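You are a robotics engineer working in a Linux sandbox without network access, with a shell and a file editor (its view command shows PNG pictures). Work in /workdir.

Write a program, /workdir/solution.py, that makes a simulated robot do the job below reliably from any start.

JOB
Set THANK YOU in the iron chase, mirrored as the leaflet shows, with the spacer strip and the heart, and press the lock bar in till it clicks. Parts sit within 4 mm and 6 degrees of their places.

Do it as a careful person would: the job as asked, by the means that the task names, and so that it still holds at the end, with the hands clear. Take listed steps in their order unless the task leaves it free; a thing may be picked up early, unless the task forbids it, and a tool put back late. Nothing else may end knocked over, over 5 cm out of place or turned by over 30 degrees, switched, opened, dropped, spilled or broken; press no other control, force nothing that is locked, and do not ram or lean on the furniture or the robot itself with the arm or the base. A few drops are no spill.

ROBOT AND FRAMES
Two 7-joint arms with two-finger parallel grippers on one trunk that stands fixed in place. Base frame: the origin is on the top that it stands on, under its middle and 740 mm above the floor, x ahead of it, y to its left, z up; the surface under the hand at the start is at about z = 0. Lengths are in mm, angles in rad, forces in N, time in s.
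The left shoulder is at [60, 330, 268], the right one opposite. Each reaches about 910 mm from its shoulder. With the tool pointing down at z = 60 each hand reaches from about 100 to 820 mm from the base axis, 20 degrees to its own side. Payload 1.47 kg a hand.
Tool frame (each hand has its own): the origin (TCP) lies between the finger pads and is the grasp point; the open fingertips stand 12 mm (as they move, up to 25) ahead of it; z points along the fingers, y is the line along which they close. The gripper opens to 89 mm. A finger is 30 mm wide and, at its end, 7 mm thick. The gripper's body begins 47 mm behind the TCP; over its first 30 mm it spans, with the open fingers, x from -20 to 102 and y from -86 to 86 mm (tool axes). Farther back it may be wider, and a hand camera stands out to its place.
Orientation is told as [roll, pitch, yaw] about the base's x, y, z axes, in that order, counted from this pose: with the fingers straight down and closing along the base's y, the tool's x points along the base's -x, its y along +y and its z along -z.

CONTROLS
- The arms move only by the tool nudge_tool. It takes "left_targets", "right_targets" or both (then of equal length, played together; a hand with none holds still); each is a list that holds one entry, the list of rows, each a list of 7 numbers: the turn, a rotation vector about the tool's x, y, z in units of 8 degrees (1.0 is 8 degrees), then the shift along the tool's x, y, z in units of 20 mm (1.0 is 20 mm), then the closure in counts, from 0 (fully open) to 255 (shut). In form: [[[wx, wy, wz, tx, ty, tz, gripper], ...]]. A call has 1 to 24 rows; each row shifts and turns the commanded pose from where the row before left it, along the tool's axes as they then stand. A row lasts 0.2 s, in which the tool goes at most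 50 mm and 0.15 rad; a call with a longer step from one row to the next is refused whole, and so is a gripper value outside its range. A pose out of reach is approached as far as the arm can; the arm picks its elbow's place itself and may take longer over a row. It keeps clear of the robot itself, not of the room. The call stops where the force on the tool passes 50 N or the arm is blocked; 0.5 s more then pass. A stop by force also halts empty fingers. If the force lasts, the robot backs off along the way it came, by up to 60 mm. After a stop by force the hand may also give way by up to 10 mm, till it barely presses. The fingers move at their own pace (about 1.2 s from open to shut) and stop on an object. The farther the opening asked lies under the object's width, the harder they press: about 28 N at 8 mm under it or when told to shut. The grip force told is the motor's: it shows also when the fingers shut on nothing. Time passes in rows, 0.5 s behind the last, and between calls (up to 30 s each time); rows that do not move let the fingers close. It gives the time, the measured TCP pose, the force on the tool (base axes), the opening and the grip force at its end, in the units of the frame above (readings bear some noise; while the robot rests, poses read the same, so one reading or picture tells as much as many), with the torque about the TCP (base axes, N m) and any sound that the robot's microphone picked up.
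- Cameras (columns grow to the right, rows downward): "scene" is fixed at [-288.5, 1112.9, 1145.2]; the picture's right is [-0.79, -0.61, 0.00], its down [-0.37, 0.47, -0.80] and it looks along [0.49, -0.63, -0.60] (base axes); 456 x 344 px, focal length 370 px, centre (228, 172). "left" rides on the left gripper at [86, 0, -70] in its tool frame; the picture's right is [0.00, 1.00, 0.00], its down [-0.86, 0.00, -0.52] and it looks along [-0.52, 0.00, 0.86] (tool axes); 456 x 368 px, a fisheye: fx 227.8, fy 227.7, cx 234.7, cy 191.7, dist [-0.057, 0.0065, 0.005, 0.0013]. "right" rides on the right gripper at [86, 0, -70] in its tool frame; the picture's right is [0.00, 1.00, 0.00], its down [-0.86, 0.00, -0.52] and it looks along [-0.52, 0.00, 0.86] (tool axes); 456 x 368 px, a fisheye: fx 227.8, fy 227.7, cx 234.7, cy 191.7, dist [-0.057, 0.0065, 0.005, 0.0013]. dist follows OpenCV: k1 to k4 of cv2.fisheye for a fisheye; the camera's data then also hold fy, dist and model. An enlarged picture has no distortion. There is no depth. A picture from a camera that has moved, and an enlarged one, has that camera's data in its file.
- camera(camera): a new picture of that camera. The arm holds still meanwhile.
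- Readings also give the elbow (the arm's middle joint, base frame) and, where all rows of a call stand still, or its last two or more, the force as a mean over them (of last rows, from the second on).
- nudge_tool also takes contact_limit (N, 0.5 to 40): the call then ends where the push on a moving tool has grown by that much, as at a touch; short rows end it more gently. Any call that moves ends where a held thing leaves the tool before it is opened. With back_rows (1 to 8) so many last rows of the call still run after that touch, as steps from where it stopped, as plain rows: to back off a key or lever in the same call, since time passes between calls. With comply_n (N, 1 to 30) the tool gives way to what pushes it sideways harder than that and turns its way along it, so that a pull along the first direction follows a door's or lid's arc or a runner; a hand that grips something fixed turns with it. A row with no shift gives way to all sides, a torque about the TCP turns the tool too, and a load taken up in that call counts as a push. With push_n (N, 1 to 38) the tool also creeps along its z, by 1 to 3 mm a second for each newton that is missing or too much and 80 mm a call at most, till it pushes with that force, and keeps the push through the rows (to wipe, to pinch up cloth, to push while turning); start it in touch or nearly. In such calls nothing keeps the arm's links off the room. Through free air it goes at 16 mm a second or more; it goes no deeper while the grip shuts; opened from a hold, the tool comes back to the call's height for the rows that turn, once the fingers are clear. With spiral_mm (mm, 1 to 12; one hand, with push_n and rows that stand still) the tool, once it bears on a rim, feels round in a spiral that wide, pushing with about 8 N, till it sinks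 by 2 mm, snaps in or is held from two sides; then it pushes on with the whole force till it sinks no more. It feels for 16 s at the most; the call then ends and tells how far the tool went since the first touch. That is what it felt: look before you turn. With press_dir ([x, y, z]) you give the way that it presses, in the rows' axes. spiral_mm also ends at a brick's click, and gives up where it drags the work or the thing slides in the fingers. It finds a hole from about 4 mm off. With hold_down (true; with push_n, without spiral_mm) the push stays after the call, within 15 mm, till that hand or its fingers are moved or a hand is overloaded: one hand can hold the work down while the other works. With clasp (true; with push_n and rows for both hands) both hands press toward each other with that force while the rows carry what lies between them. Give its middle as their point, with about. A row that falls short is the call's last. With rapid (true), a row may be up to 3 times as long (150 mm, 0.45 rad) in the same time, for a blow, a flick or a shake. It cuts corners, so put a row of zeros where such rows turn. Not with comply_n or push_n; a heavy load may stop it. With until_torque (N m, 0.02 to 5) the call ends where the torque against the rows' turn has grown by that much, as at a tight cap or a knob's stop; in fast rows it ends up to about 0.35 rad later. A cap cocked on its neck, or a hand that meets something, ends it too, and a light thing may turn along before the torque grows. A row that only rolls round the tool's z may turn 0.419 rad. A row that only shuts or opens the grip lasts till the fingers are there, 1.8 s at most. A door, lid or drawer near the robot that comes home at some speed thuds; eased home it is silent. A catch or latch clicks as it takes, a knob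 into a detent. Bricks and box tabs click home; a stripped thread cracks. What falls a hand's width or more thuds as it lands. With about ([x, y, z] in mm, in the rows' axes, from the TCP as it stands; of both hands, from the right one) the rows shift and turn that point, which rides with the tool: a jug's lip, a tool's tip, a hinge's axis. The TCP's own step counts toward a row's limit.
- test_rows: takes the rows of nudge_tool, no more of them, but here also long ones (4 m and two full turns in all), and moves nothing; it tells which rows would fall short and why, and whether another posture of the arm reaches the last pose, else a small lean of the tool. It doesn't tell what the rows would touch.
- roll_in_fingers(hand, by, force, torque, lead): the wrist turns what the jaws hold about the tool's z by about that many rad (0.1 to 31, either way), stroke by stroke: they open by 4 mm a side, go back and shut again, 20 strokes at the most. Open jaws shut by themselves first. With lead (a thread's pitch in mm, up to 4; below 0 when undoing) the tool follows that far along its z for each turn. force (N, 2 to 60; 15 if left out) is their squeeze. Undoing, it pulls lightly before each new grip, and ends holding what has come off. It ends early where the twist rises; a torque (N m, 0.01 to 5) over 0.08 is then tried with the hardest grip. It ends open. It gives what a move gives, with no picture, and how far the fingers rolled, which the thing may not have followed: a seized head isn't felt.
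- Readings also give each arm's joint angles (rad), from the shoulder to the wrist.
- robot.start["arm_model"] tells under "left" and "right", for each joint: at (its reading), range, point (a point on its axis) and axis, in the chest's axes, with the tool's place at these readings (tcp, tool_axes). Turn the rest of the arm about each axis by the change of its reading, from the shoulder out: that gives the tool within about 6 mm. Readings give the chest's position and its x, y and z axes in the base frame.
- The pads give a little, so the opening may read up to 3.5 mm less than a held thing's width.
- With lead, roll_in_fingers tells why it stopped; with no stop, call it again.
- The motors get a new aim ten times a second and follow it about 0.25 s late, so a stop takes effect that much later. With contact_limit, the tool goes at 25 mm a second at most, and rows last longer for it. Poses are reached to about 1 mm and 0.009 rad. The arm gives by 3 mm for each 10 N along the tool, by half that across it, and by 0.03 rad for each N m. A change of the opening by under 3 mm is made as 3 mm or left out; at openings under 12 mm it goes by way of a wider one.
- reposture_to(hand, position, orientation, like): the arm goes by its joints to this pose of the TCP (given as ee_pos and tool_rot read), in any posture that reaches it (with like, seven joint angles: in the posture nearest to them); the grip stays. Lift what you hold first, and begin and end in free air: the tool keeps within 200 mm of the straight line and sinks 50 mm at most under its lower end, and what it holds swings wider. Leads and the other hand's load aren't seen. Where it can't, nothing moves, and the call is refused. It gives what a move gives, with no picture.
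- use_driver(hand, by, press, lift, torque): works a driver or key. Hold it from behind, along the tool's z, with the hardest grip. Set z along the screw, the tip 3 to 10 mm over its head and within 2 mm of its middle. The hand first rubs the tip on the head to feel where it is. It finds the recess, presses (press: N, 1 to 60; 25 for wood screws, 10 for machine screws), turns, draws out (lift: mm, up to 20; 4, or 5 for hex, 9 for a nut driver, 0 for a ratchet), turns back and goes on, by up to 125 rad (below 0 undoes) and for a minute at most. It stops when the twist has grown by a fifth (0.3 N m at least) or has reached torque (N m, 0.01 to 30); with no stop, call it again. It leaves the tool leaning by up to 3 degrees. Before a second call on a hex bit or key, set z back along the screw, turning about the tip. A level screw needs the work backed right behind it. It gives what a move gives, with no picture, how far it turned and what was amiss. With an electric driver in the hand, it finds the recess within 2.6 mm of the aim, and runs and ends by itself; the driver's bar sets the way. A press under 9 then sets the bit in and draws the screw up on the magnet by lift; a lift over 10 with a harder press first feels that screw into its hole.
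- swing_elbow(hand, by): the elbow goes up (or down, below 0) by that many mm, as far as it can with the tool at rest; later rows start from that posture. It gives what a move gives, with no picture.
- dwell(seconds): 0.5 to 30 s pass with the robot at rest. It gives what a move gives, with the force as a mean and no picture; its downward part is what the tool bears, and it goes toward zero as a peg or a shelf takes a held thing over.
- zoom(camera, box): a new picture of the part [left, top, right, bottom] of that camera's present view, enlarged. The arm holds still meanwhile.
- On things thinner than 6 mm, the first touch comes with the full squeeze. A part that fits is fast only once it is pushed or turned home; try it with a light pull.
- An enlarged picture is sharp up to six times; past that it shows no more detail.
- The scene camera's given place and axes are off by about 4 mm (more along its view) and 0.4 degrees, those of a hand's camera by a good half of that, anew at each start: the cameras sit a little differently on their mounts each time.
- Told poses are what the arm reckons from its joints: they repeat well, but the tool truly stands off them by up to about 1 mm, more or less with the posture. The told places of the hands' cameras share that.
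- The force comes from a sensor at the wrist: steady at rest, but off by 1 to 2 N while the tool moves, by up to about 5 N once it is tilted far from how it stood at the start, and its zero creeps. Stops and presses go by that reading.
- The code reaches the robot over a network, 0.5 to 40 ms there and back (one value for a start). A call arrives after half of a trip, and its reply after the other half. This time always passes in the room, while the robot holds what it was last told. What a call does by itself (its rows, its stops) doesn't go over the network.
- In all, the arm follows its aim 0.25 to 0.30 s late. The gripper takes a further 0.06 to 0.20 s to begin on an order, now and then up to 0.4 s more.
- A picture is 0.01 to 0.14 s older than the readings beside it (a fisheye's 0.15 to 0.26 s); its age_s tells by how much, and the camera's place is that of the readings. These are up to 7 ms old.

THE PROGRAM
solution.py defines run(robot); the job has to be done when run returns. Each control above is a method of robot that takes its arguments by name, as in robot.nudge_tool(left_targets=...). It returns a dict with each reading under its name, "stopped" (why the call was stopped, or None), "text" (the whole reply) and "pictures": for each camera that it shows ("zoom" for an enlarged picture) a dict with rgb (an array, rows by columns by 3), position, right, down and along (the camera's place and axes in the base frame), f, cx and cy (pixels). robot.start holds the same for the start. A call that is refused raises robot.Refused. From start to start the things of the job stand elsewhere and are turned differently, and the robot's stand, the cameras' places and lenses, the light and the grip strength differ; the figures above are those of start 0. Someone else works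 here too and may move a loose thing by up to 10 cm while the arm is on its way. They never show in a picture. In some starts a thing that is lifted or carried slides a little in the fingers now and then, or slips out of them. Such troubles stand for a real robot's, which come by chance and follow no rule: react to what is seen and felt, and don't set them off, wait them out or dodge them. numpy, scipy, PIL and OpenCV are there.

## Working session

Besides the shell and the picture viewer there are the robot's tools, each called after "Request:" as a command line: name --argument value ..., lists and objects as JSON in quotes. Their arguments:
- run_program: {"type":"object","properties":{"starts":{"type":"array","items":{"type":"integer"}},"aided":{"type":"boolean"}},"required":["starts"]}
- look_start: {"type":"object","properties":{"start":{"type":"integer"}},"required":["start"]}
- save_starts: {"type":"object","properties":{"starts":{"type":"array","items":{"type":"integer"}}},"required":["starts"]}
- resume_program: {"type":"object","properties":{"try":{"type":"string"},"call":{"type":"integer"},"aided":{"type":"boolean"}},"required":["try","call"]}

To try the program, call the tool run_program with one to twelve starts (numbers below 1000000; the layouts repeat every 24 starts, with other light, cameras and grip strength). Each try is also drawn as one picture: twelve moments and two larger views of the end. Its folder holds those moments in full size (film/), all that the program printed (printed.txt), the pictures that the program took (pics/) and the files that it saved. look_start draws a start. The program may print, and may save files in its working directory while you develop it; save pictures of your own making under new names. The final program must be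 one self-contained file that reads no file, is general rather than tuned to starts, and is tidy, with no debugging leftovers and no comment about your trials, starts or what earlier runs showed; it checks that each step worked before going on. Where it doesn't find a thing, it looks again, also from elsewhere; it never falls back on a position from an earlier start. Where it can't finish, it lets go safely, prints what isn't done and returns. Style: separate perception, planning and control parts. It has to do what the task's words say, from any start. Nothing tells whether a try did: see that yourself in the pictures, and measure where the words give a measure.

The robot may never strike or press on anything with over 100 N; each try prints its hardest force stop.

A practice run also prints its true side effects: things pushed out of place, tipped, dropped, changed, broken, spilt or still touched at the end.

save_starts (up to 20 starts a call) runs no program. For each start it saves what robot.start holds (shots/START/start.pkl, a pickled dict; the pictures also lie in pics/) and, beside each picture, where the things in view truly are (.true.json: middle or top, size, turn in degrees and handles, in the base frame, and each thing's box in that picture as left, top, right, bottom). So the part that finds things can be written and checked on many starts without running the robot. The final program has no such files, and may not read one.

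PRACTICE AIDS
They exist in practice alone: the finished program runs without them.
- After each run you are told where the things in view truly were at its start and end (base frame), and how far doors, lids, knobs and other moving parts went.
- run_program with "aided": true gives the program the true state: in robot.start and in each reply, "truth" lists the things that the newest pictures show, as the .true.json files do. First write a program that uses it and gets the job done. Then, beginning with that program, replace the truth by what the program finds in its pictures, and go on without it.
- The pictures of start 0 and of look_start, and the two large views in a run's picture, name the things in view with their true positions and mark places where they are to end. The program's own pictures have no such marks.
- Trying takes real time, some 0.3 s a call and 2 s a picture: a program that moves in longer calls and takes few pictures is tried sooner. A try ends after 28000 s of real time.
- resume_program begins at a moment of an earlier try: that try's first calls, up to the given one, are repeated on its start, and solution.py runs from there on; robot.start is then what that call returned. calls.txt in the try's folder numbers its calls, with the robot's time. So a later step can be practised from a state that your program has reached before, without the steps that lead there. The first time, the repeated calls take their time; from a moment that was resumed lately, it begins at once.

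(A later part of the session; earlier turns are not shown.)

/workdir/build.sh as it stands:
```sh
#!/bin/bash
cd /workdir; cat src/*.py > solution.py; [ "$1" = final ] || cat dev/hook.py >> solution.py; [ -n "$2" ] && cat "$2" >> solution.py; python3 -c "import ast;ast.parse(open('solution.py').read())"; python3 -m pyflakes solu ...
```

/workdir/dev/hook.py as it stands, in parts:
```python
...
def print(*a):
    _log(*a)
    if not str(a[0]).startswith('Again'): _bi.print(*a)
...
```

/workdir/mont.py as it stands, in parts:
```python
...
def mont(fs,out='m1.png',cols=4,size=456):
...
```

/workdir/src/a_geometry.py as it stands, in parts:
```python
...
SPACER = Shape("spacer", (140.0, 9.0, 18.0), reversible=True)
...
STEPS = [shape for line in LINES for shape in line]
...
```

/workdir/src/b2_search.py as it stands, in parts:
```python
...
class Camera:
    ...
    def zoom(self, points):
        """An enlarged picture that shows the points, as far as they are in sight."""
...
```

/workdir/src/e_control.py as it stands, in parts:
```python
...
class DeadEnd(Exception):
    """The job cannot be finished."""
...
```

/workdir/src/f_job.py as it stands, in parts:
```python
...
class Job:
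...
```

```bash
cd /workdir && sed -n 1,130p src/a_geometry.py | grep -n "SPACER\|LOCK_BAR\|BED\|RIM\|PLAY" ; grep -n "SPACER\b\|^LOCK_BAR\|^BED\|^RIM\|^PLAY" src/a_geometry.py; sed -n 219,268p src/b1_fitting.py; sed -n 205,290p runs/060_start240/calls.txt | cut -c1-110 | awk '$4!="zoom" && $4!="test_rows"' | head -70
```

```text
193:SPACER = Shape("spacer", (140.0, 9.0, 18.0), reversible=True)
194:LOCK_BAR = Shape("lock bar", (138.0, 16.0, 21.0),
197:STRIPS = (SPACER, LOCK_BAR)
199:BED = np.array([71.15, 55.15])          # half the room inside the chase
200:BED_Z = 4.0 - CHASE.half[2]             # its floor, from the chase's middle
201:RIM_HEIGHT = 15.0                       # over the floor
202:RIM_BEVEL = 0.3
207:LINES = ([BLOCKS[name] for name in "THANK"], [SPACER],
211:PLAY = 2 * BED - (SPACER.size[0], sum(line[0].size[1] for line in LINES))
def edges_in_view(views, model, frame, boxes):
    seen = []
    for view in views:
        edges = model(apply(inverse(frame), view.eye))
        points = apply(frame, edges.points)
        edges = edges[view.shows(view.project(points)) & ~hidden(points, view.eye, boxes)]
        if len(edges.points) > 3:
            seen.append((view, edges))
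    return seen


def fit_edges(views, model, guess, reaches, slack=(10.0, 10.0, 10.0, 0.5, 0.5, 0.5), boxes=()):
    """Moves a model, within about `slack` of the guess, onto the edges in the pictures.

    `model` gives the edges for an eye in the model's frame; `reaches` are the search
    widths in mm, round by round; `boxes` may hide parts of it.
    """
    frame, stiffness = guess.copy(), np.diag(1 / np.square(slack))
    for count, reach in enumerate(reaches):
        if count % 3 == 0:
            seen = edges_in_view(views, model, frame, boxes)
            if not seen:
                return Fit(guess, 0.0)
        slopes, errors, weights = [], [], []
        for view, edges in seen:
            width = max(reach * view.pixels_per_mm(frame[:3, 3]), 1.5)
            across, offset, contrast = find_edges(view, edges, frame, width)
            points = apply(frame, edges.points)
            moved = view.project(points + 0.1 * frame[:3, :3].T[:, None]) - view.project(points)
            gradient = (moved * across).sum(2).T / 0.1
            slopes.append(np.c_[gradient, np.cross(edges.points, gradient)] / width)
            errors.append(offset / width)
            weights.append(np.clip(contrast / 0.7 - 0.2, 0, 1) * (1 + edges.changes.any(1)))
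        slopes, errors, weights = np.vstack(slopes), np.hstack(errors), np.hstack(weights)
        drift = inverse(guess) @ frame
        drift = np.r_[drift[:3, 3], cv2.Rodrigues(drift[:3, :3])[0].ravel()]
        step = np.zeros(6)
        for _ in range(4):
            weighted = slopes.T * weights / (1 + ((errors - slopes @ step) / 0.35) ** 2)
            step = np.linalg.solve(weighted @ slopes + stiffness,
                                   weighted @ errors - stiffness @ drift)
        frame = frame @ pose(step[:3], rotation(step[3:]))
    confirmed = []
    for view, edges in seen:
        scale = view.pixels_per_mm(frame[:3, 3])
        _, offset, contrast = find_edges(view, edges, frame, max(1.5 * scale, 4.0))
        confirmed += list(np.clip(contrast / 0.4 - 0.3, 0, 1)
                          * np.exp(-(offset / max(0.5 * scale, 1.6)) ** 2))
    return Fit(frame, np.mean(confirmed), len(confirmed))

205 334.7 s nudge_tool
206 336.1 s nudge_tool
207 337.8 s nudge_tool
209 342.6 s nudge_tool
214 344.7 s nudge_tool
215 346.7 s nudge_tool
216 349.7 s nudge_tool
217 350.9 s nudge_tool
218 352.2 s nudge_tool
219 353.4 s nudge_tool
220 354.6 s nudge_tool
225 356.1 s nudge_tool
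226 358.2 s nudge_tool
227 360.8 s nudge_tool
228 361.9 s nudge_tool
229 363.2 s nudge_tool
230 364.3 s nudge_tool
231 365.5 s nudge_tool
236 367.0 s nudge_tool
237 369.1 s nudge_tool
238 371.3 s nudge_tool
239 372.5 s nudge_tool
240 373.6 s nudge_tool
241 374.8 s nudge_tool
242 376.0 s nudge_tool
243 385.3 s nudge_tool
244 386.5 s nudge_tool
245 388.0 s nudge_tool
246 389.9 s nudge_tool
248 394.2 s nudge_tool
252 397.8 s nudge_tool
253 399.0 s swing_elbow
262 402.6 s nudge_tool
268 415.3 s nudge_tool
270 417.9 s nudge_tool
273 421.1 s nudge_tool
274 424.0 s nudge_tool
275 425.1 s nudge_tool
276 427.9 s nudge_tool
277 430.6 s nudge_tool
278 431.7 s nudge_tool
279 433.7 s nudge_tool
280 435.8 s nudge_tool
282 441.4 s nudge_tool
283 443.3 s nudge_tool
289 450.7 s nudge_tool
290 453.9 s nudge_tool
```

```bash
cd /workdir && cat > dev/t58.py <<'E'
import sys; sys.path.insert(0,'/workdir/dev')
from lib import *
d='runs/060_start240/'
p=sorted(glob.glob(d+'pics/*zoom.png'),key=lambda x:int(x.split('/')[-1].split('_')[0]))
calls=[l.split() for l in open(d+'calls.txt')]
z=[int(c[0]) for c in calls if c[3]=='zoom']; p=dict(zip(z,p[-len(z):]))
ns=[int(a) for a in sys.argv[1:]]
print([n for n in z if 140<n<300])
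mont([p[n] for n in ns],cols=4,size=380)
E
python3 dev/t58.py 221 222 223 224 263 264 265 266 284 285 286 287; cat mont.py | head -20; ./build.sh dev
```

```text
[144, 145, 146, 158, 159, 160, 164, 172, 173, 174, 190, 191, 192, 200, 201, 210, 211, 212, 213, 221, 222, 223, 224, 232, 233, 234, 235, 249, 250, 254, 255, 256, 257, 258, 259, 260, 263, 264, 265, 266, 267, 271, 272, 284, 285, 286, 287, 294]
import cv2,numpy as np,glob,sys
def mont(fs,out='m1.png',cols=4,size=456):
    ims=[]
    for x in fs:
        im=cv2.imread(x) if isinstance(x,str) else x
        s=size/max(im.shape[:2]);im=cv2.resize(im,None,fx=s,fy=s,interpolation=cv2.INTER_AREA if s<1 else cv2.INTER_CUBIC)
        c=np.zeros((size,size,3),np.uint8);c[:im.shape[0],:im.shape[1]]=im[:size,:size]
        if isinstance(x,str): cv2.putText(c,x.split('/')[-1][:-4],(3,14),0,.5,(0,255,255),1)
        ims.append(c)
    while len(ims)%cols: ims.append(ims[0]*0)
    cv2.imwrite(out,np.vstack([np.hstack(ims[i:i+cols]) for i in range(0,len(ims),cols)]))
if __name__=='__main__':
    mont(sys.argv[3:],cols=int(sys.argv[1]),size=int(sys.argv[2]))
2799 solution.py
```

View /workdir/m1.png

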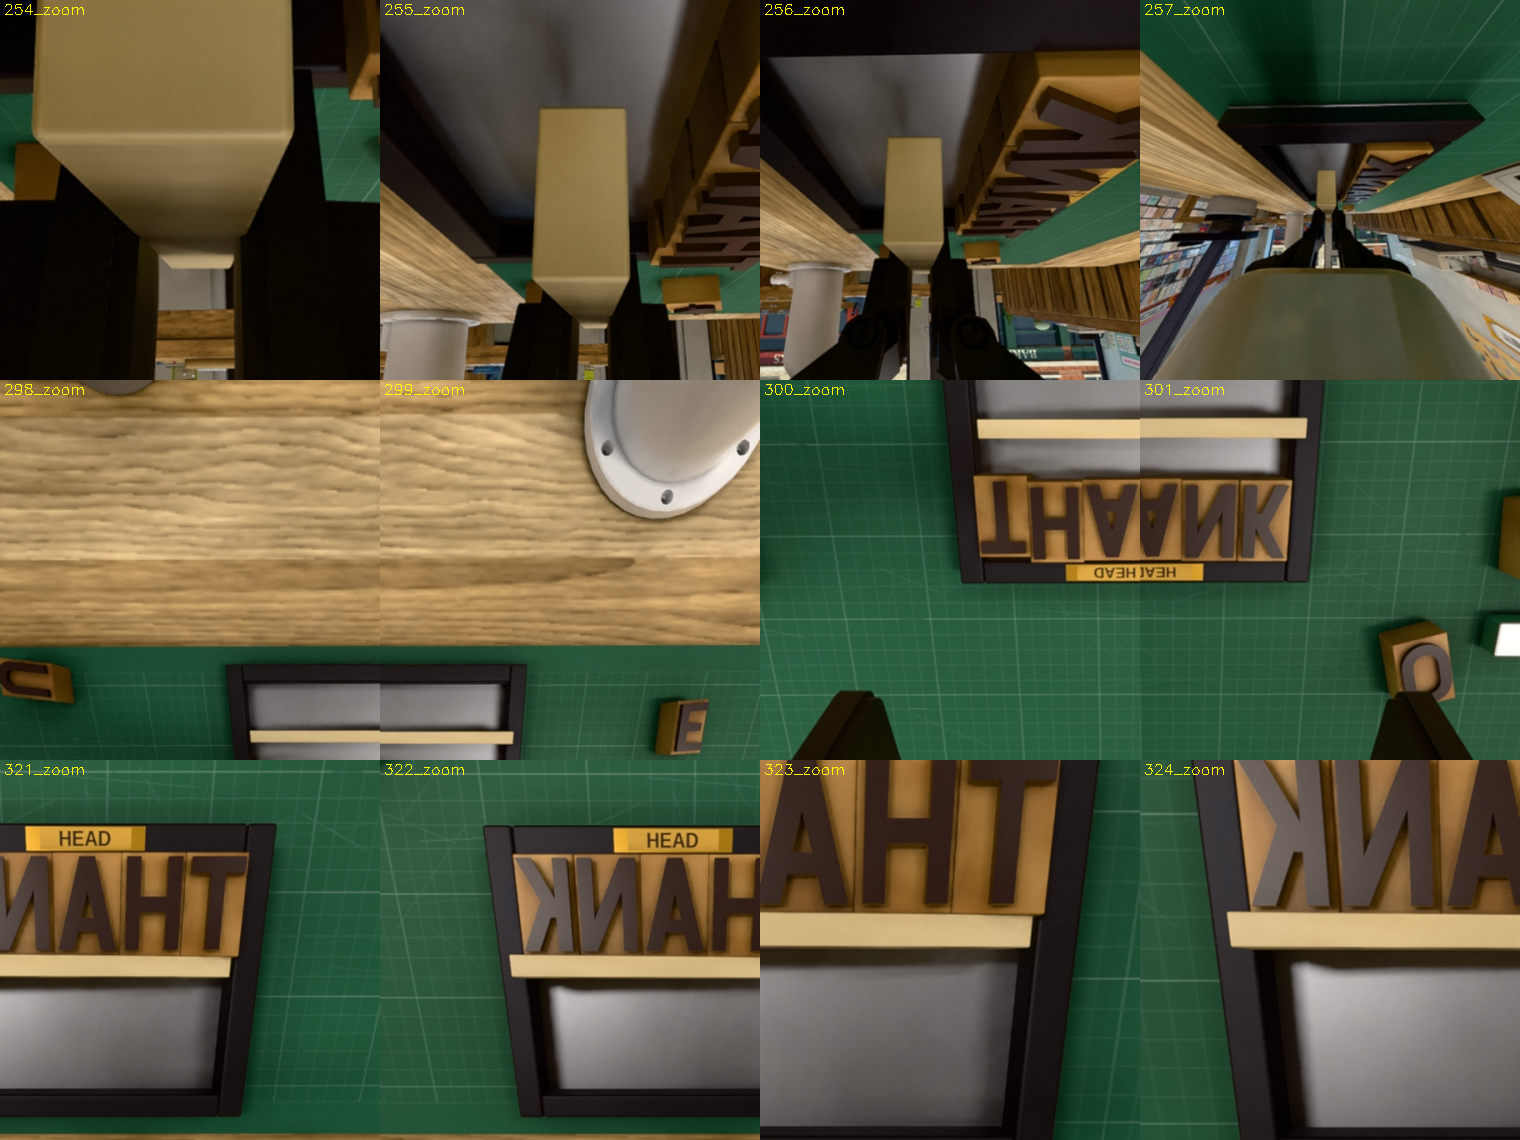

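```bash
cd /workdir && cat > dev/x_stop2.py <<'E'

_adv=Job.advance
def _a(job,shape):
    if STEPS.index(shape)>STEPS.index(SPACER): raise DeadEnd('dev stop')
    _adv(job,shape)
Job.advance=_a
MOST_TRIES=14
E
./build.sh dev dev/x_stop2.py
```

```text
2806 solution.py
```

Request:
run_program --starts '[240]' --aided true

```text
start 240: the program ran to its end; ended at 1668 s after 1192 calls; force stops 0; side effects: none; picture: runs/061_start240/film.png
truly, at the start (base frame, mm): iron chase middle [295.0, 150.0, 18.0], turned -90.0 degrees; letter t block middle [494.0, 337.0, 20.0], turned -112.0 degrees; letter h block middle [349.0, -5.0, 20.0], turned -102.0 degrees; letter a block middle [195.0, 473.0, 16.0], turned -158.0 degrees; letter n block middle [137.0, 35.0, 12.0], turned -172.0 degrees; letter k block middle [221.0, 561.0, 20.0], turned 134.0 degrees; letter y block middle [339.0, 359.0, 20.0], turned -84.0 degrees; letter o block middle [416.0, 303.0, 20.0], turned -75.0 degrees; letter u block middle [238.0, -94.0, 20.0], turned -6.0 degrees; heart block middle [357.0, -91.0, 20.0], turned -75.0 degrees; spacer strip middle [207.0, 305.0, 17.0], turned 158.0 degrees; lock bar middle [399.0, 413.0, 16.0], turned 90.0 degrees; letter e block middle [275.0, 370.0, 20.0], turned -86.0 degrees; letter l block middle [360.0, 510.0, 20.0], turned -100.0 degrees; green work mat middle [360.0, 150.0, 4.0], turned -90.0 degrees; receipt printer plug middle [820.0, -20.0, 186.0], turned 90.0 degrees
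truly, at the end (base frame, mm): iron chase middle [306.0, 143.0, 18.0], turned -83.0 degrees; letter t block middle [346.0, 90.0, 24.0], turned -83.0 degrees; letter h block middle [343.0, 117.0, 24.0], turned 97.0 degrees; letter a block middle [339.0, 146.0, 24.0], turned -83.0 degrees; letter n block middle [336.0, 175.0, 24.0], turned 97.0 degrees; letter k block middle [332.0, 202.0, 24.0], turned -83.0 degrees; letter y block middle [339.0, 359.0, 20.0], turned -84.0 degrees; letter o block middle [416.0, 303.0, 20.0], turned -75.0 degrees; letter u block middle [238.0, -94.0, 20.0], turned -6.0 degrees; heart block middle [357.0, -91.0, 20.0], turned -75.0 degrees; spacer strip middle [270.0, 138.0, 17.0], turned -80.0 degrees; lock bar middle [399.0, 413.0, 16.0], turned 90.0 degrees
Not done: spacer, Y, O, U, heart, lock bar, the click; the spacer is nowhere to be seen.
```

```bash
cd /workdir; grep -n "STATE spacer" runs/061_start240/log.txt | head -3; awk '/STATE spacer/{f=1} f' runs/061_start240/log.txt | cut -c1-200 | head -130
```

```text
75:#192 306s STATE spacer left [ 1.4 -0.4 -0.3  2.7 -0.5  0.9  2.2]
85:#220 356s STATE spacer right [ 0.4  0.1  0.6  2.5 -1.4  0.6 -0.9]
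94:#252 416s STATE spacer left [ 2.6 -1.2 -1.5  2.2 -1.2  1.4 -1.5]
#192 306s STATE spacer left [ 1.4 -0.4 -0.3  2.7 -0.5  0.9  2.2]
#192 306s  plan spacer right 0 2.2 False
#200 329s   ! swing_ right hand out of reach, approached as far as the arm can: row 1 [-0.9, -0.3, 0.2]
#200 329s elbow right [ 0.7  0.9  0.7  1.4 -0.1  1.   1.7] [0.9 0.8 0.5 1.4 0.2 1.  1.5] [0.37 0.  ] None
#202 329s measure spacer True 0.80 (205.6,304.0,16.1 y157.8 T5.9) true(207,305,17.0 y158 T7) vs guess [-0.80 0.03 -0.06 r[-0.   0.5  0.2]]
#203 329s PICK spacer right open 23.0 tuck 0 grasp [-0.8  0.  22. ] [-0.85  0.   -0.52] goal False
#212 343s held spacer 0.10 False w8.7
#212 343s Again: the spacer does not sit in the fingers as it should.
#216 348s held spacer 0.43 [0.24 0.23 -6.02 r[-0.  10.5 -0. ]] w8.7
#218 353s release spacer [150.16 72.48 -2.98 r[-0.3  0.4 90. ]] F [-0.2  0.6  1.3]
#220 356s STATE spacer right [ 0.4  0.1  0.6  2.5 -1.4  0.6 -0.9]
#220 356s  plan spacer left 0 0.4 False
#230 378s measure spacer True 0.92 (373.2,0.7,17.1 y-0.3 T0.4) true(373,-1,17.0 y0 T0) vs guess [-2.53 1.05 -0.92 r[ 0.1 -0.3 -0.1]]
#231 378s PICK spacer left open 23.0 tuck 0 grasp [ 0.   0.  22.5] [-1.  0.  0.] goal False
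#241 396s held spacer 0.97 [0.26 0.04 -0.53 r[-0.   0.3 -0.1]] w8.7
#243 396s chase hover 0.23 False true(306,143,18.0 y-83 T0) [0.25 0.76 0.05 r[ 0.  -0.   2.6]]
#243 396s Again: the chase may have moved.
#248 408s held spacer 0.90 [0.02 0.90 1.57 r[-0.  -0.5  0.1]] w8.7
#250 413s release spacer [150.03 72.24 -2.44 r[ 0.1  0.3 90.1]] F [-0.4 -0.3  0.1]
#252 416s STATE spacer left [ 2.6 -1.2 -1.5  2.2 -1.2  1.4 -1.5]
#257 420s chase above 0.65 (292.9,143.0,16.0 y-83.4 T0.2) true(306,143,18.0 y-83 T0) [7.04 -1.97 -0.47 r[-0.5  0.3  6.7]]
#257 420s  plan spacer left 0 0.4 False
#262 426s measure spacer True 0.94 (375.7,0.0,17.1 y0.0 T0.1) true(375,-1,17.0 y0 T0) vs guess [0.24 0.21 -1.51 r[-0.1  0.2  0.1]]
#263 426s PICK spacer left open 23.0 tuck 0 grasp [ 0.   0.  22.5] [-1.  0.  0.] goal False
#272 439s held spacer 0.98 [-0.58 0.16 0.07 r[-0.  -0.3 -0.1]] w8.7
#274 439s chase hover 0.41 False true(306,143,18.0 y-83 T0) [1.80 0.68 0.03 r[ 0.  0. -0.]]
#276 443s  sink True to 15.0 False (array([ -3.6, -19.5,  15.7]), array([-0., -0., -1.]))
#277 446s  slide touch True (array([  2.7, -19.4,  16.2]), array([ 0.,  0., -1.]))
#280 450s  sink True to 0.3 False (array([  2.2, -20. ,   3.2]), array([ 0., -0., -1.]))
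#280 450s release spacer [2.23 -20.00 3.20 r[ 0.1  0.8 -0. ]] F [ 0.  -0.5 -1. ]
#282 453s PUSH 20.0
#288 464s chase hover 0.55 (292.9,141.2,16.1 y-83.5 T0.2) true(306,143,18.0 y-83 T0) [1.76 -0.20 0.07 r[-0.  -0.  -0.1]]
#300 484s chase above 0.61 (293.5,141.2,16.2 y-83.3 T0.4) true(306,143,18.0 y-83 T0) [0.05 0.58 0.04 r[ 0.3 -0.4  0.2]]
#302 484s measure spacer True 0.89 (294.7,140.8,15.3 y-83.4 T90.3) true(295,141,17.0 y-83 T90) vs guess [1.95 0.26 -4.39 r[90.  -0.  -0.1]]
#302 484s Again: the spacer does not lie right in its slot.
#302 484s STATE spacer left [ 1.7 -0.5 -0.7  2.7 -0.6  1.   2.3]
#307 494s measure spacer True 0.95 (294.1,142.4,15.3 y-83.3 T90.3) true(295,141,17.0 y-83 T90) vs guess [-1.70 -0.02 0.41 r[0.  0.1 0. ]]
#307 494s  plan spacer left 0 2.2 False
#307 494s DRAG spacer (array([-29.8 ,  -3.48,   0.  ]), True, 240)
#316 518s STATE spacer left [ 1.4 -0.6 -0.7  2.9 -0.6  0.8  2.9]
#327 527s world [538. 129. 552.] chase (293.5,141.2,16.2 y-83.3 T0.4) missing ['spacer'] off []
#329 543s mount left [-0.60 -0.98 -1.76 r[-0.   0.1 -0.1]]
#342 564s mount left [-0.60 -0.98 -1.76 r[-0.   0.1 -0.1]]
#362 589s mount right [2.35 -0.74 5.42 r[-0.1 -0.1 -0. ]]
#374 602s mount right [2.35 -0.74 5.42 r[-0.1 -0.1 -0. ]]
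#386 602s world [538. 129. 552.] chase (293.5,141.2,16.2 y-83.3 T0.4) missing [] off []
#386 602s  plan spacer left 0 2.2 False
#394 622s measure spacer True 0.81 (268.4,140.2,15.1 y100.4 T89.7) true(270,138,17.0 y-80 T90) vs guess [2.00 -2.21 0.35 r[-4.6  0.2 -0.7]]
#395 622s PICK spacer left open 32.0 tuck 0 grasp [-32.   22.6   0. ] [-1.  0.  0.] goal False
#399 629s Again: the fingers missed the spacer.
#399 629s STATE spacer left [ 2.2 -1.5 -1.3  2.7 -1.3  1.6  0.4]
#415 634s world [538. 129. 552.] chase (293.5,141.2,16.2 y-83.3 T0.4) missing [] off []
#415 634s  plan spacer right 0 2.2 False
#424 670s measure spacer True 0.80 (268.7,139.1,15.1 y100.4 T89.7) true(270,138,17.0 y-80 T90) vs guess [-1.77 0.03 -1.05 r[-0.   0.1  0.2]]
#425 670s PICK spacer right open 32.0 tuck 0 grasp [-32.   22.6   0. ] [-1.  0.  0.] goal False
#429 677s Again: the fingers missed the spacer.
#429 677s STATE spacer right [ 0.5  0.3  0.6  2.1 -0.2  0.8  2.7]
#434 690s   ! swing_ right hand out of reach, approached as far as the arm can: row 1 [-0.5, -0.5, 0.0]
#434 690s elbow right [ 0.   0.8  1.3  1.6 -0.5  1.4 -1.8] [ 0.6  0.4  0.5  1.6  0.   1.3 -2.1] [0.54 0.  ] None
#443 690s world [538. 129. 552.] chase (293.5,141.2,16.2 y-83.3 T0.4) missing ['spacer'] off []
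#449 720s mount left [-0.60 -0.98 -1.76 r[-0.   0.1 -0.1]]
#462 742s mount left [-0.60 -0.98 -1.76 r[-0.   0.1 -0.1]]
#478 764s mount right [2.35 -0.74 5.42 r[-0.1 -0.1 -0. ]]
#488 775s mount right [2.35 -0.74 5.42 r[-0.1 -0.1 -0. ]]
#501 775s world [538. 129. 552.] chase (293.5,141.2,16.2 y-83.3 T0.4) missing [] off []
#501 775s  plan spacer right 0 2.2 False
#507 793s measure spacer True 0.90 (269.8,136.9,15.1 y100.3 T89.7) true(270,138,17.0 y-80 T90) vs guess [-1.53 -2.82 0.81 r[-4.4 -0.  -0.7]]
#508 793s PICK spacer right open 32.0 tuck 0 grasp [32.  22.6  0. ] [1. 0. 0.] goal False
#512 799s Again: the fingers missed the spacer.
#512 799s STATE spacer right [ 0.7  0.4  0.5  1.9 -0.3  0.9 -0.4]
#524 805s world [538. 129. 552.] chase (293.5,141.2,16.2 y-83.3 T0.4) missing ['spacer'] off []
#530 832s mount left [-0.60 -0.98 -1.76 r[-0.   0.1 -0.1]]
#544 856s mount left [-0.60 -0.98 -1.76 r[-0.   0.1 -0.1]]
#559 878s mount right [2.35 -0.74 5.42 r[-0.1 -0.1 -0. ]]
#571 890s mount right [2.35 -0.74 5.42 r[-0.1 -0.1 -0. ]]
#580 890s world [538. 129. 552.] chase (293.5,141.2,16.2 y-83.3 T0.4) missing ['spacer'] off []
#591 901s world [538. 129. 552.] chase (293.5,141.2,16.2 y-83.3 T0.4) missing [] off [('spacer', '(253.1,119.2,34.5 y96.7 T0.5)', 'true(270,138,17.0 y-80 T90)')]
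#591 901s  plan spacer left 0 0.4 False
#600 928s measure spacer False 0.59 (255.5,133.4,19.4 y100.2 T0.5) true(270,138,17.0 y-80 T90) vs guess [13.89 -3.96 -15.15 r[0.2 0.3 3.5]]
#600 928s Again: the spacer is not where it was.
#600 928s STATE spacer left [ 2.2 -1.7 -1.2  2.7 -1.3  1.8  0.4]
#617 934s world [538. 129. 552.] chase (293.5,141.2,16.2 y-83.3 T0.4) missing ['spacer'] off []
#619 956s mount left [-0.60 -0.98 -1.76 r[-0.   0.1 -0.1]]
#631 979s mount left [-0.60 -0.98 -1.76 r[-0.   0.1 -0.1]]
#646 1000s mount right [2.35 -0.74 5.42 r[-0.1 -0.1 -0. ]]
#657 1012s mount right [2.35 -0.74 5.42 r[-0.1 -0.1 -0. ]]
#666 1012s world [538. 129. 552.] chase (293.5,141.2,16.2 y-83.3 T0.4) missing ['spacer'] off []
#677 1022s world [538. 129. 552.] chase (293.5,141.2,16.2 y-83.3 T0.4) missing ['spacer'] off []
#693 1040s world [538. 129. 552.] chase (293.5,141.2,16.2 y-83.3 T0.4) missing ['spacer'] off []
#705 1059s world [538. 129. 552.] chase (293.5,141.2,16.2 y-83.3 T0.4) missing ['spacer'] off []
#718 1073s world [538. 129. 552.] chase (293.5,141.2,16.2 y-83.3 T0.4) missing ['spacer'] off []
#731 1090s world [538. 129. 552.] chase (293.5,141.2,16.2 y-83.3 T0.4) missing [] off [('spacer', '(112.9,-372.5,4.5 y90.4 T90.0)', 'true(270,138,17.0 y-80 T90)')]
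#731 1090s  plan spacer right 1 19.1 (350.0,-175.0,12.5 y0.0 T90.0)
#734 1104s reposture right True 0 [ 251. -775.  368.] [-1.3 -0.5  0.   2.6 -0.7  0.   2.8] [-1.3 -0.5  0.   2.6 -0.7 -0.   2.8] d0.06 [118.]
#735 1106s reposture right True 0 [ 173. -806.  379.] [-1.3 -0.5  0.   2.6  0.4  0.   2. ] [-1.3 -0.5 -0.   2.6  0.4  0.   2. ] d0.02 [118.]
#736 1108s reposture right True 1 [ 121. -784.  316.] [-1.3 -0.5  0.   2.6  1.6  0.   1.2] [-1.2 -0.5 -0.   2.6  1.6 -0.   1.2] d0.03 [118.]
#737 1110s reposture right True 1 [ 160. -736.  258.] [-1.3 -0.5  0.   2.6  2.8  0.   0.4] [-1.3 -0.5  0.   2.6  2.8  0.   0.4] d0.04 [111.]
#738 1112s reposture right True 1 [ 150. -617.  179.] [ 0.4 -0.3 -1.5  2.2  2.8 -1.   0.4] [ 0.4 -0.3 -1.4  2.2  2.8 -1.   0.4] d0.03 [68.]
#744 1121s measure spacer False 0.34 (110.1,-379.9,9.0 y89.1 T0.1) true(270,138,17.0 y-80 T90) vs guess [-7.40 4.53 -2.89 r[-90.   -1.1  -1. ]]
#744 1121s Again: the spacer is not where it was.
#744 1121s STATE spacer right [ 0.5 -1.3 -1.3  2.8  2.2 -1.3 -1.4]
#747 1127s reposture right True 1 [ 130. -759.  280.] [-1.3 -0.5  0.   2.6  2.2  0.  -1.6] [-1.3 -0.5  0.   2.6  2.2  0.  -1.6] d0.04 [118.]
#748 1129s reposture right True 0 [ 123. -788.  325.] [-1.3 -0.5  0.   2.6  1.5  0.  -1.1] [-1.3 -0.5  0.   2.6  1.5  0.  -1.1] d0.04 [118.]
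#749 1130s reposture right True 0 [ 154. -805.  368.] [-1.3 -0.5  0.   2.6  0.7  0.  -0.5] [-1.3 -0.5  0.   2.6  0.8  0.  -0.6] d0.02 [118.]
#750 1132s reposture right True 0 [ 206. -800.  385.] [-1.3 -0.5  0.   2.6  0.   0.   0. ] [-1.3 -0.5  0.   2.6  0.  -0.   0. ] d0.01 [118.]
#751 1134s reposture right True 0 [ 149. -616.  180.] [-1.3 -0.5  0.   2.7  0.   1.   0. ] [-1.2 -0.6 -0.   2.7 -0.   1.   0. ] d0.02 [104.]
#760 1142s world [538. 129. 552.] chase (293.5,141.2,16.2 y-83.3 T0.4) missing [] off [('spacer', '(19.0,-387.7,4.5 y2.1 T90.0)', 'true(270,138,17.0 y-80 T90)')]
#764 1149s measure spacer False 0.28 (62.8,-384.2,4.5 y1.7 T90.0) true(270,138,17.0 y-80 T90) vs guess [43.98 -0.23 -1.79 r[-0.  -0.4 -0.4]]
#764 1149s Again: the spacer is not where it was.
#764 1149s STATE spacer right [-1.2 -1.2 -1.   2.9 -0.8  1.5 -2.2]
#777 1162s world [538. 129. 552.] chase (293.5,141.2,16.2 y-83.3 T0.4) missing ['spacer'] off []
#782 1180s mount left [-0.60 -0.98 -1.76 r[-0.   0.1 -0.1]]
#794 1203s mount left [-0.60 -0.98 -1.76 r[-0.   0.1 -0.1]]
#809 1225s mount right [2.35 -0.74 5.42 r[-0.1 -0.1 -0. ]]
#822 1238s mount right [2.35 -0.74 5.42 r[-0.1 -0.1 -0. ]]
#833 1238s world [538. 129. 552.] chase (293.5,141.2,16.2 y-83.3 T0.4) missing ['spacer'] off []
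#846 1249s world [538. 129. 552.] chase (293.5,141.2,16.2 y-83.3 T0.4) missing ['spacer'] off []
#860 1259s world [538. 129. 552.] chase (293.5,141.2,16.2 y-83.3 T0.4) missing [] off [('spacer', '(264.8,-518.7,9.0 y0.0 T0.0)', 'true(270,138,17.0 y-80 T90)')]
#860 1259s  plan spacer right 0 0.6 False
#865 1273s measure spacer False 0.32 (308.8,-521.9,9.0 y179.8 T0.0) true(270,138,17.0 y-80 T90) vs guess [-43.98 3.15 -0.01 r[-0.  -0.  -0.2]]
#865 1273s Again: the spacer is not where it was.
#865 1273s STATE spacer right [-1.6 -0.6  0.9  2.8  0.7  0.8  1.9]
#881 1278s world [538. 129. 552.] chase (293.5,141.2,16.2 y-83.3 T0.4) missing ['spacer'] off []
#886 1299s mount left [-0.60 -0.98 -1.76 r[-0.   0.1 -0.1]]
#900 1323s mount left [-0.60 -0.98 -1.76 r[-0.   0.1 -0.1]]
#918 1347s mount right [2.35 -0.74 5.42 r[-0.1 -0.1 -0. ]]
#931 1362s reposture left True 0 [266. 757. 345.] [-1.3 -0.5  0.   2.6 -1.2  0.   0.5] [-1.3 -0.5  0.   2.6 -1.2  0.   0.5] d0.02 [144.]
#932 1363s reposture left True 0 [254. 773. 366.] [-1.3 -0.5  0.   2.6 -0.8  0.   0.3] [-1.3 -0.5  0.   2.6 -0.8  0.   0.3] d0.00 [151.]
#933 1364s reposture left True 0 [233. 788. 380.] [-1.3 -0.5  0.   2.6 -0.4  0.   0.2] [-1.3 -0.5  0.   2.6 -0.4  0.   0.2] d0.01 [162.]
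#934 1366s reposture left True 0 [206. 800. 385.] [-1.3 -0.5  0.   2.6 -0.   0.  -0. ] [-1.3 -0.5 -0.   2.6 -0.  -0.   0. ] d0.03 [174.]
```

View /workdir/runs/061_start240/film.png

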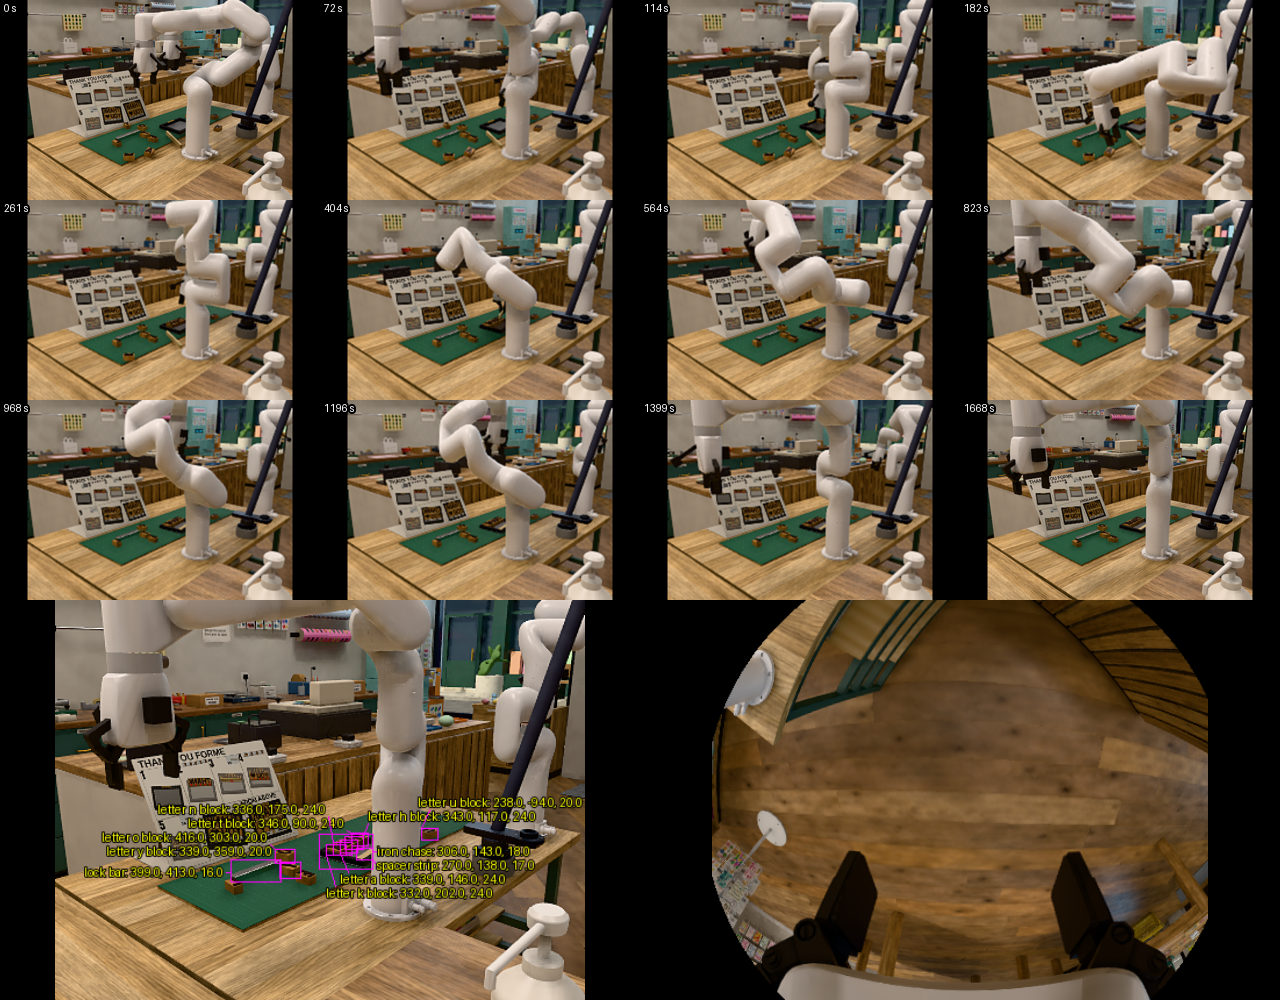

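```bash
cd /workdir && ./build.sh final && cmp solution.py dev/final_059.py && grep -n "chase" runs/061_start240/log.txt | sed -n '1,40p' | awk -F'#' '{split($2,a," "); if (a[1]>150 && a[1]<310) print}' | cut -c1-170; grep -n "def .*chase" src/*.py; sed -n '/^def refit_chase/,/^def [a-z_]*block/p' src/b2_search.py | head -90; sed -n '/def measure_chase/,$p' src/b2_search.py; sed -n '/^def best_fit/,/^$/p' src/b*.py
```

```text
2665 solution.py
56:#160 263s chase above 0.91 (295.6,150.3,16.3 y-90.1 T0.6) true(295,150,18.0 y-90 T0) [1.36 1.72 -0.30 r[ 0.  -0.4  0. ]]
64:#175 284s chase hover 0.90 (295.3,149.8,16.4 y-89.9 T0.6) true(295,150,18.0 y-90 T0) [0.48 -0.31 0.04 r[-0.   0.   0.2]]
71:#191 306s chase above 0.94 (294.9,150.0,16.5 y-90.1 T0.5) true(295,150,18.0 y-90 T0) [-0.17 -0.43 0.17 r[-0.1 -0.1 -0.2]]
90:#243 396s chase hover 0.23 False true(306,143,18.0 y-83 T0) [0.25 0.76 0.05 r[ 0.  -0.   2.6]]
91:#243 396s Again: the chase may have moved.
95:#257 420s chase above 0.65 (292.9,143.0,16.0 y-83.4 T0.2) true(306,143,18.0 y-83 T0) [7.04 -1.97 -0.47 r[-0.5  0.3  6.7]]
100:#274 439s chase hover 0.41 False true(306,143,18.0 y-83 T0) [1.80 0.68 0.03 r[ 0.  0. -0.]]
106:#288 464s chase hover 0.55 (292.9,141.2,16.1 y-83.5 T0.2) true(306,143,18.0 y-83 T0) [1.76 -0.20 0.07 r[-0.  -0.  -0.1]]
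107:#300 484s chase above 0.61 (293.5,141.2,16.2 y-83.3 T0.4) true(306,143,18.0 y-83 T0) [0.05 0.58 0.04 r[ 0.3 -0.4  0.2]]
src/a_geometry.py:262:def chase_boxes():
src/b1_fitting.py:141:def chase_edges(eye):
src/b2_search.py:175:def find_chase(top):
src/b2_search.py:194:def fit_whole_chase(views, guess, contents, boxes):
src/b2_search.py:205:def refit_chase(views, guess, contents, boxes):
src/b2_search.py:616:    def measure_chase(self, guess, contents, boxes, from_above):
src/f_job.py:203:    def measure_chase(self, hand, from_above):
src/f_job.py:208:    def look_at_chase(self):
src/f_job.py:219:    def confirm_chase(self, hand):
def refit_chase(views, guess, contents, boxes):
    """The best fit for the chase a few mm from the guess, at about the same height and tilt."""
    def best(reach, rise, tilt):
        fits = [fit_shape(views, CHASE, start, contents=contents, boxes=boxes,
                          slack=(give, give, rise, tilt, tilt, give / 45))
                for start in spread(guess, reach) for give in (0.3, 2.0)]
        return max(fits, key=lambda fit: fit.score - 0.05 * distance(fit.frame, guess)[0])

    fit = best(2.0, 0.15, 3e-4)
    if fit.score < 0.6 and (wider := best(4.0, 0.6, 0.004)).score > 0.65:
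        fit = wider
    return fit if distance(fit.frame, guess)[0] < 6 else Fit(guess, 0.0)


def top_colour(shape, views, frame, across=0.55):
    """The colour of a part's upper side, or, with `across` over 1, of what lies beside it."""
    up = upper_axis(frame)
    along = np.eye(3)[np.argmax(shape.half * (up == 0))]
    line = np.outer(np.linspace(-0.88, 0.88, 32), along) + up
    return np.percentile(colours(views, frame, (line + across * np.cross(up, along)) * shape.half),
                         60, axis=0)


def blueness(shape, views, frame):
    """Blue over red on a part's upper side: about 0.4 on a block, 0.7 on the spacer, 1 on steel."""
    red, _, blue = top_colour(shape, views, frame) + top_colour(shape, views, frame, -0.55)
    return blue / red


def ends_show(shape, views, frame):
    """Whether a strip's colour stops at both its ends, unlike that of a stretch of bare table."""
    steps = np.outer(np.arange(5, 20, 2), X)
    for end in (1, -1):
        edge = (upper_axis(frame) + end * X) * shape.half
        inner, outer = (np.median(colours(views, frame, edge + k * steps), 0) for k in (1, -1))
        if abs(np.log(inner / outer)).max() < 0.25:
            return False
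    return True


def looks_like(shape, views, frame):
    """Whether the part's upper side has the colours that it should have."""
    if shape is CHASE:
        return label_strength(views, frame) > 0.25
    up = upper_axis(frame)
    if shape.relief and up[2] < 1:
        return blueness(shape, views, frame) < 0.6
    if shape.relief:
        points = PATCH[np.all(abs(PATCH) < shape.half - 2, -1)] + shape.half[2] * Z
        glyph = on_glyph(shape, points)
        dark = np.median(colours(views, frame, points[glyph] + shape.relief * Z), axis=0)
        light = np.percentile(colours(views, frame, points[~glyph]), 75, axis=0)
        greyer = (dark[2] + 8) / (dark[0] + 8) - light[2] / light[0]
        return light[0] > 1.5 * light[2] and greyer > (-0.05 if light[0] > 1.25 * dark[0] else 0.2)
    red, green, blue = np.maximum(*(top_colour(shape, views, frame, k) for k in (-0.55, 0.55)))
    outside = 1 + 3.5 / (shape.half @ abs(np.cross(up, X)))
    for sign in (1, -1):
        beside = top_colour(shape, views, frame, sign * outside)
        on_steel = shape is SPACER and beside.max() < 1.25 * beside.min()
        if blue < 1.15 * beside[2] and not on_steel:
            return False
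    return green < 1.25 * red and (blue > 0.7 * red if shape is LOCK_BAR else blue < 0.98 * red)


def settled(shape, frame, up, plane, eye):
    """The pose on a plane, side `up` on top, that looks from the eye about like the frame."""
    top = frame[:3, 3] + shape.half @ abs(upper_axis(frame)) * Z
    eye, top = apply(inverse(plane), [eye, top])
    x, y, _ = eye + (top - eye) * (2 * shape.half @ abs(up) - eye[2]) / (top[2] - eye[2])
    return plane @ pose((x, y, 0), rotation(heading(inverse(plane) @ frame) * Z)) @ lying(shape, up)


def fit_block(views, shape, guess, supports, boxes):
    def measure_chase(self, guess, contents, boxes, from_above):
        """The chase's pose near the guess, or None.

        Only from above does enough of it show to tell its height and tilt.
        """
        views = self.close_views(CHASE, guess, (10, 10, 0))
        fit = (fit_whole_chase if from_above else refit_chase)(views, guess, grown(contents, 1.5),
                                                               boxes + self.own_boxes())
        return fit.frame if fit.score > (0.6 if from_above else 0.42) else None
def best_fit(views, shape, guesses, reach, **options):
    return max((fit_shape(views, shape, guess, reach, **options) for guess in guesses),
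               key=lambda fit: fit.score)
```

Request:
run_program --starts '[248]'

```text
start 248: the program ran to its end; ended at 1342 s after 897 calls; force stops 0; side effects: none; picture: runs/062_start248/film.png
truly, at the start (base frame, mm): iron chase middle [238.0, 29.0, 18.0], turned -82.0 degrees; letter t block middle [453.0, 453.0, 20.0], turned -43.0 degrees; letter h block middle [500.0, -67.0, 20.0], turned 146.0 degrees; letter a block middle [195.0, 326.0, 17.0], turned -40.0 degrees; letter n block middle [231.0, 203.0, 20.0], turned -59.0 degrees; letter k block middle [392.0, 519.0, 18.0], turned 169.0 degrees; letter y block middle [497.0, 318.0, 20.0], turned 98.0 degrees; letter o block middle [457.0, 73.0, 20.0], turned 169.0 degrees; letter u block middle [213.0, -105.0, 20.0], turned -66.0 degrees; heart block middle [419.0, -33.0, 20.0], turned -152.0 degrees; spacer strip middle [400.0, 198.0, 17.0], turned 49.0 degrees; lock bar middle [200.0, 499.0, 15.0], turned -42.0 degrees; letter l block middle [360.0, 410.0, 20.0], turned -100.0 degrees; green work mat middle [360.0, 50.0, 4.0], turned -90.0 degrees; letter e block middle [275.0, 270.0, 20.0], turned -86.0 degrees; receipt printer plug middle [820.0, -120.0, 186.0], turned 90.0 degrees
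truly, at the end (base frame, mm): iron chase middle [238.0, 29.0, 18.0], turned -82.0 degrees; letter t block middle [280.0, -23.0, 24.0], turned -82.0 degrees; letter h block middle [276.0, 4.0, 24.0], turned 98.0 degrees; letter a block middle [272.0, 33.0, 24.0], turned -82.0 degrees; letter n block middle [268.0, 62.0, 24.0], turned 98.0 degrees; letter k block middle [264.0, 90.0, 24.0], turned -82.0 degrees; letter y block middle [230.0, -30.0, 24.0], turned -82.0 degrees; letter o block middle [226.0, -1.0, 24.0], turned -82.0 degrees; letter u block middle [220.0, 28.0, 24.0], turned -82.0 degrees; heart block middle [216.0, 68.0, 24.0], turned -82.0 degrees; spacer strip middle [247.0, 29.0, 21.0], turned -82.0 degrees; lock bar middle [192.0, 22.0, 23.0], turned -82.0 degrees
Again: the O is not where it was.
Again: the lock bar slipped out.
Again: the lock bar slipped out.
Again: the lock bar slipped out.
Again: the other hand missed the lock bar.
Again: the other hand missed the lock bar.
Again: the other hand missed the lock bar.
Again: the other hand missed the lock bar.
Again: the other hand missed the lock bar.
Again: the other hand missed the lock bar.
THANK YOU is set and locked.
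```

```bash
cd /workdir; sed -n 140,204p src/b2_search.py; sed -n '/^def spread/,/^$/p' src/b*.py; sed -n 141,175p src/b1_fitting.py; sed -n '/def close_views/,/^$/p' src/b2_search.py; sed -n '/def measure_offered/,/^$/p' src/b2_search.py
```

```text
            slope = mean(slope / (abs(slope) + 1.5), *span)
            rise, fall = (cv2.dilate(sign * slope, kernel(8 * right, 4 * down)) for sign in (1, -1))
            sides.append(np.max([np.minimum(shifted(rise, -right * gap / 2, -down * gap / 2),
                                            shifted(fall, right * gap / 2, down * gap / 2))
                                 for gap in gaps], 0))
        return sides[0] + 0.5 * sides[1]
    return scan(top, image, rate, count)


def colours(views, frame, points):
    """The colours at some of a part's points, from the picture that shows most of them."""
    pixels = [view.project(apply(frame, points)) for view in views]
    best = np.argmax([view.shows(at).sum() for view, at in zip(views, pixels)])
    shown = views[best].shows(pixels[best])
    return 1 + sample(views[best].rgb, pixels[best][None])[0][shown if shown.sum() > 2 else ...]


def best_fit(views, shape, guesses, reach, **options):
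    return max((fit_shape(views, shape, guess, reach, **options) for guess in guesses),
               key=lambda fit: fit.score)


def spread(frame, reach, heights=(0,)):
    """Poses around a frame, shifted in its own plane and to the given heights."""
    steps = (0, -reach, reach)
    return [frame @ pose(shift) for shift in product(steps, steps, heights)]


def label_strength(views, frame):
    """How much the place of the chase's label looks like brass, from 0 to 1."""
    points = [(x, y, CHASE.half[2]) for x in (-23, -19, -15, 15, 19, 23) for y in (60, 62, 64)]
    red, _, blue = np.median(colours(views, frame, points), axis=0)
    return np.clip((red - blue) / (red + 30), 0, 1)


def find_chase(top):
    """Looks for the dark rim, and takes the end with the brass label for the head."""
    def rate(turned, usable):
        x, y = (CHASE.half[:2] + BED) / 2
        long, short = mean(turned * usable, 2 * x, 10), mean(turned * usable, 10, 2 * y)
        walls = [shifted(long, 0, y), shifted(long, 0, -y), shifted(short, x, 0),
                 shifted(short, -x, 0)]
        return sum(walls) + 2 * np.min(walls, 0)
    valley = cv2.morphologyEx(top.tones[..., 1], cv2.MORPH_BLACKHAT, kernel(36, 36))
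    (_, at, angle), = scan(top, np.tanh(valley / 2.5), rate, 1)
    guess = pose(top.place(at, MAT_TOP + CHASE.size[2]) - CHASE.half[2] * Z, rotation(angle * Z))
    away = unit((guess[:3, 3] - top.eye) * (1, 1, 0))
    fit = best_fit(top.views, CHASE, [pose(k * away) @ guess for k in (0, 4, 8)], 6.0,
                   boxes=top.boxes, slack=(10, 10, 4, 0.08, 0.08, 0.3))
    guess = max((fit.frame, fit.frame @ turn(np.pi * Z)),
                key=lambda frame: label_strength(top.views, frame))
    return fit_shape(top.views, CHASE, guess, boxes=top.boxes, slack=(4, 4, 4, 0.05, 0.05, 0.1))


def fit_whole_chase(views, guess, contents, boxes):
    """The best fit for the chase near the guess, at any height and tilt."""
    level = pose((*guess[:2, 3], MAT_TOP + CHASE.half[2]), rotation(heading(guess) * Z))
    options = dict(contents=contents, boxes=boxes, slack=(5, 5, 4, 0.05, 0.05, 0.1))
    fit = best_fit(views, CHASE, spread(guess, 2.5), 3.0, **options)
    if fit.score < 0.75:
        guesses = [fit.frame, *spread(guess, 5, (-3, 3)), *spread(level, 5, (0, -MAT_TOP))]
        fit = best_fit(views, CHASE, guesses, 3.5, **options)
    return best_fit(views, CHASE, spread(fit.frame, 1.2), 1.5, **options)


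def spread(frame, reach, heights=(0,)):
    """Poses around a frame, shifted in its own plane and to the given heights."""
    steps = (0, -reach, reach)
    return [frame @ pose(shift) for shift in product(steps, steps, heights)]

def chase_edges(eye):
    """The chase is darker than what lies behind it, and its rim brighter than its walls."""
    edges = face_edges(CHASE)
    for inner in (False, True):
        top, foot = wall_edges(inner)
        lean = (np.cross(top.tangents, Z) * unit(eye - top.points)).sum(1)
        edges += top[lean < -0.15 * inner] + replace(top, tangents=-top.tangents)[lean > 0.08]
        if not inner:
            edges += foot[lean > 0]
    return edges


def face_shows(shape, eye):
    return bool(shape.face) and unit(eye - shape.half[2] * Z)[2] > 0.25


def visible_edges(shape, eye):
    if shape is CHASE:
        return chase_edges(eye)
    edges = box_edges(shape, eye)
    if face_shows(shape, eye) and not shape.relief:
        edges += face_edges(shape)
    elif face_shows(shape, eye):
        sight = eye - edges.points
        for height in shape.half[2] + np.array([0.0, 0.5, 1.0]) * shape.relief:
            ahead = np.maximum(height - edges.points[:, 2:], 0) / sight[:, 2:]
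            clear = ~on_glyph(shape, edges.points + ahead * sight)
            edges, sight = edges[clear], sight[clear]
        edges += glyph_edges(shape, eye)
    return edges


def hidden(points, eye, boxes):
    """Which of the points lie behind one of the boxes, each a pose and half its size."""
    result = np.zeros(len(points), bool)
    def close_views(self, shape, frame, margin):
        """One picture of a block, or one of each half of a long part."""
        corners = CORNERS * (shape.half + margin)
        if shape.relief:
            return [self.zoom(apply(frame, corners))]
        return [self.zoom(apply(frame, corners * (0.55, 1, 1) + 0.45 * end * corners[-1] * X))
                for end in (1, -1)]

    def measure_offered(self, shape, guess, boxes):
        """The pose of a strip that the other hand holds out, or None."""
        fit = best_fit(self.close_views(shape, guess, 12), shape, spread(guess, 4.0), 3.5,
                       boxes=boxes + self.own_boxes(), slack=(4, 4, 2, 0.02, 0.03, 0.05))
        return fit.frame if fit.score > 0.5 else None
```

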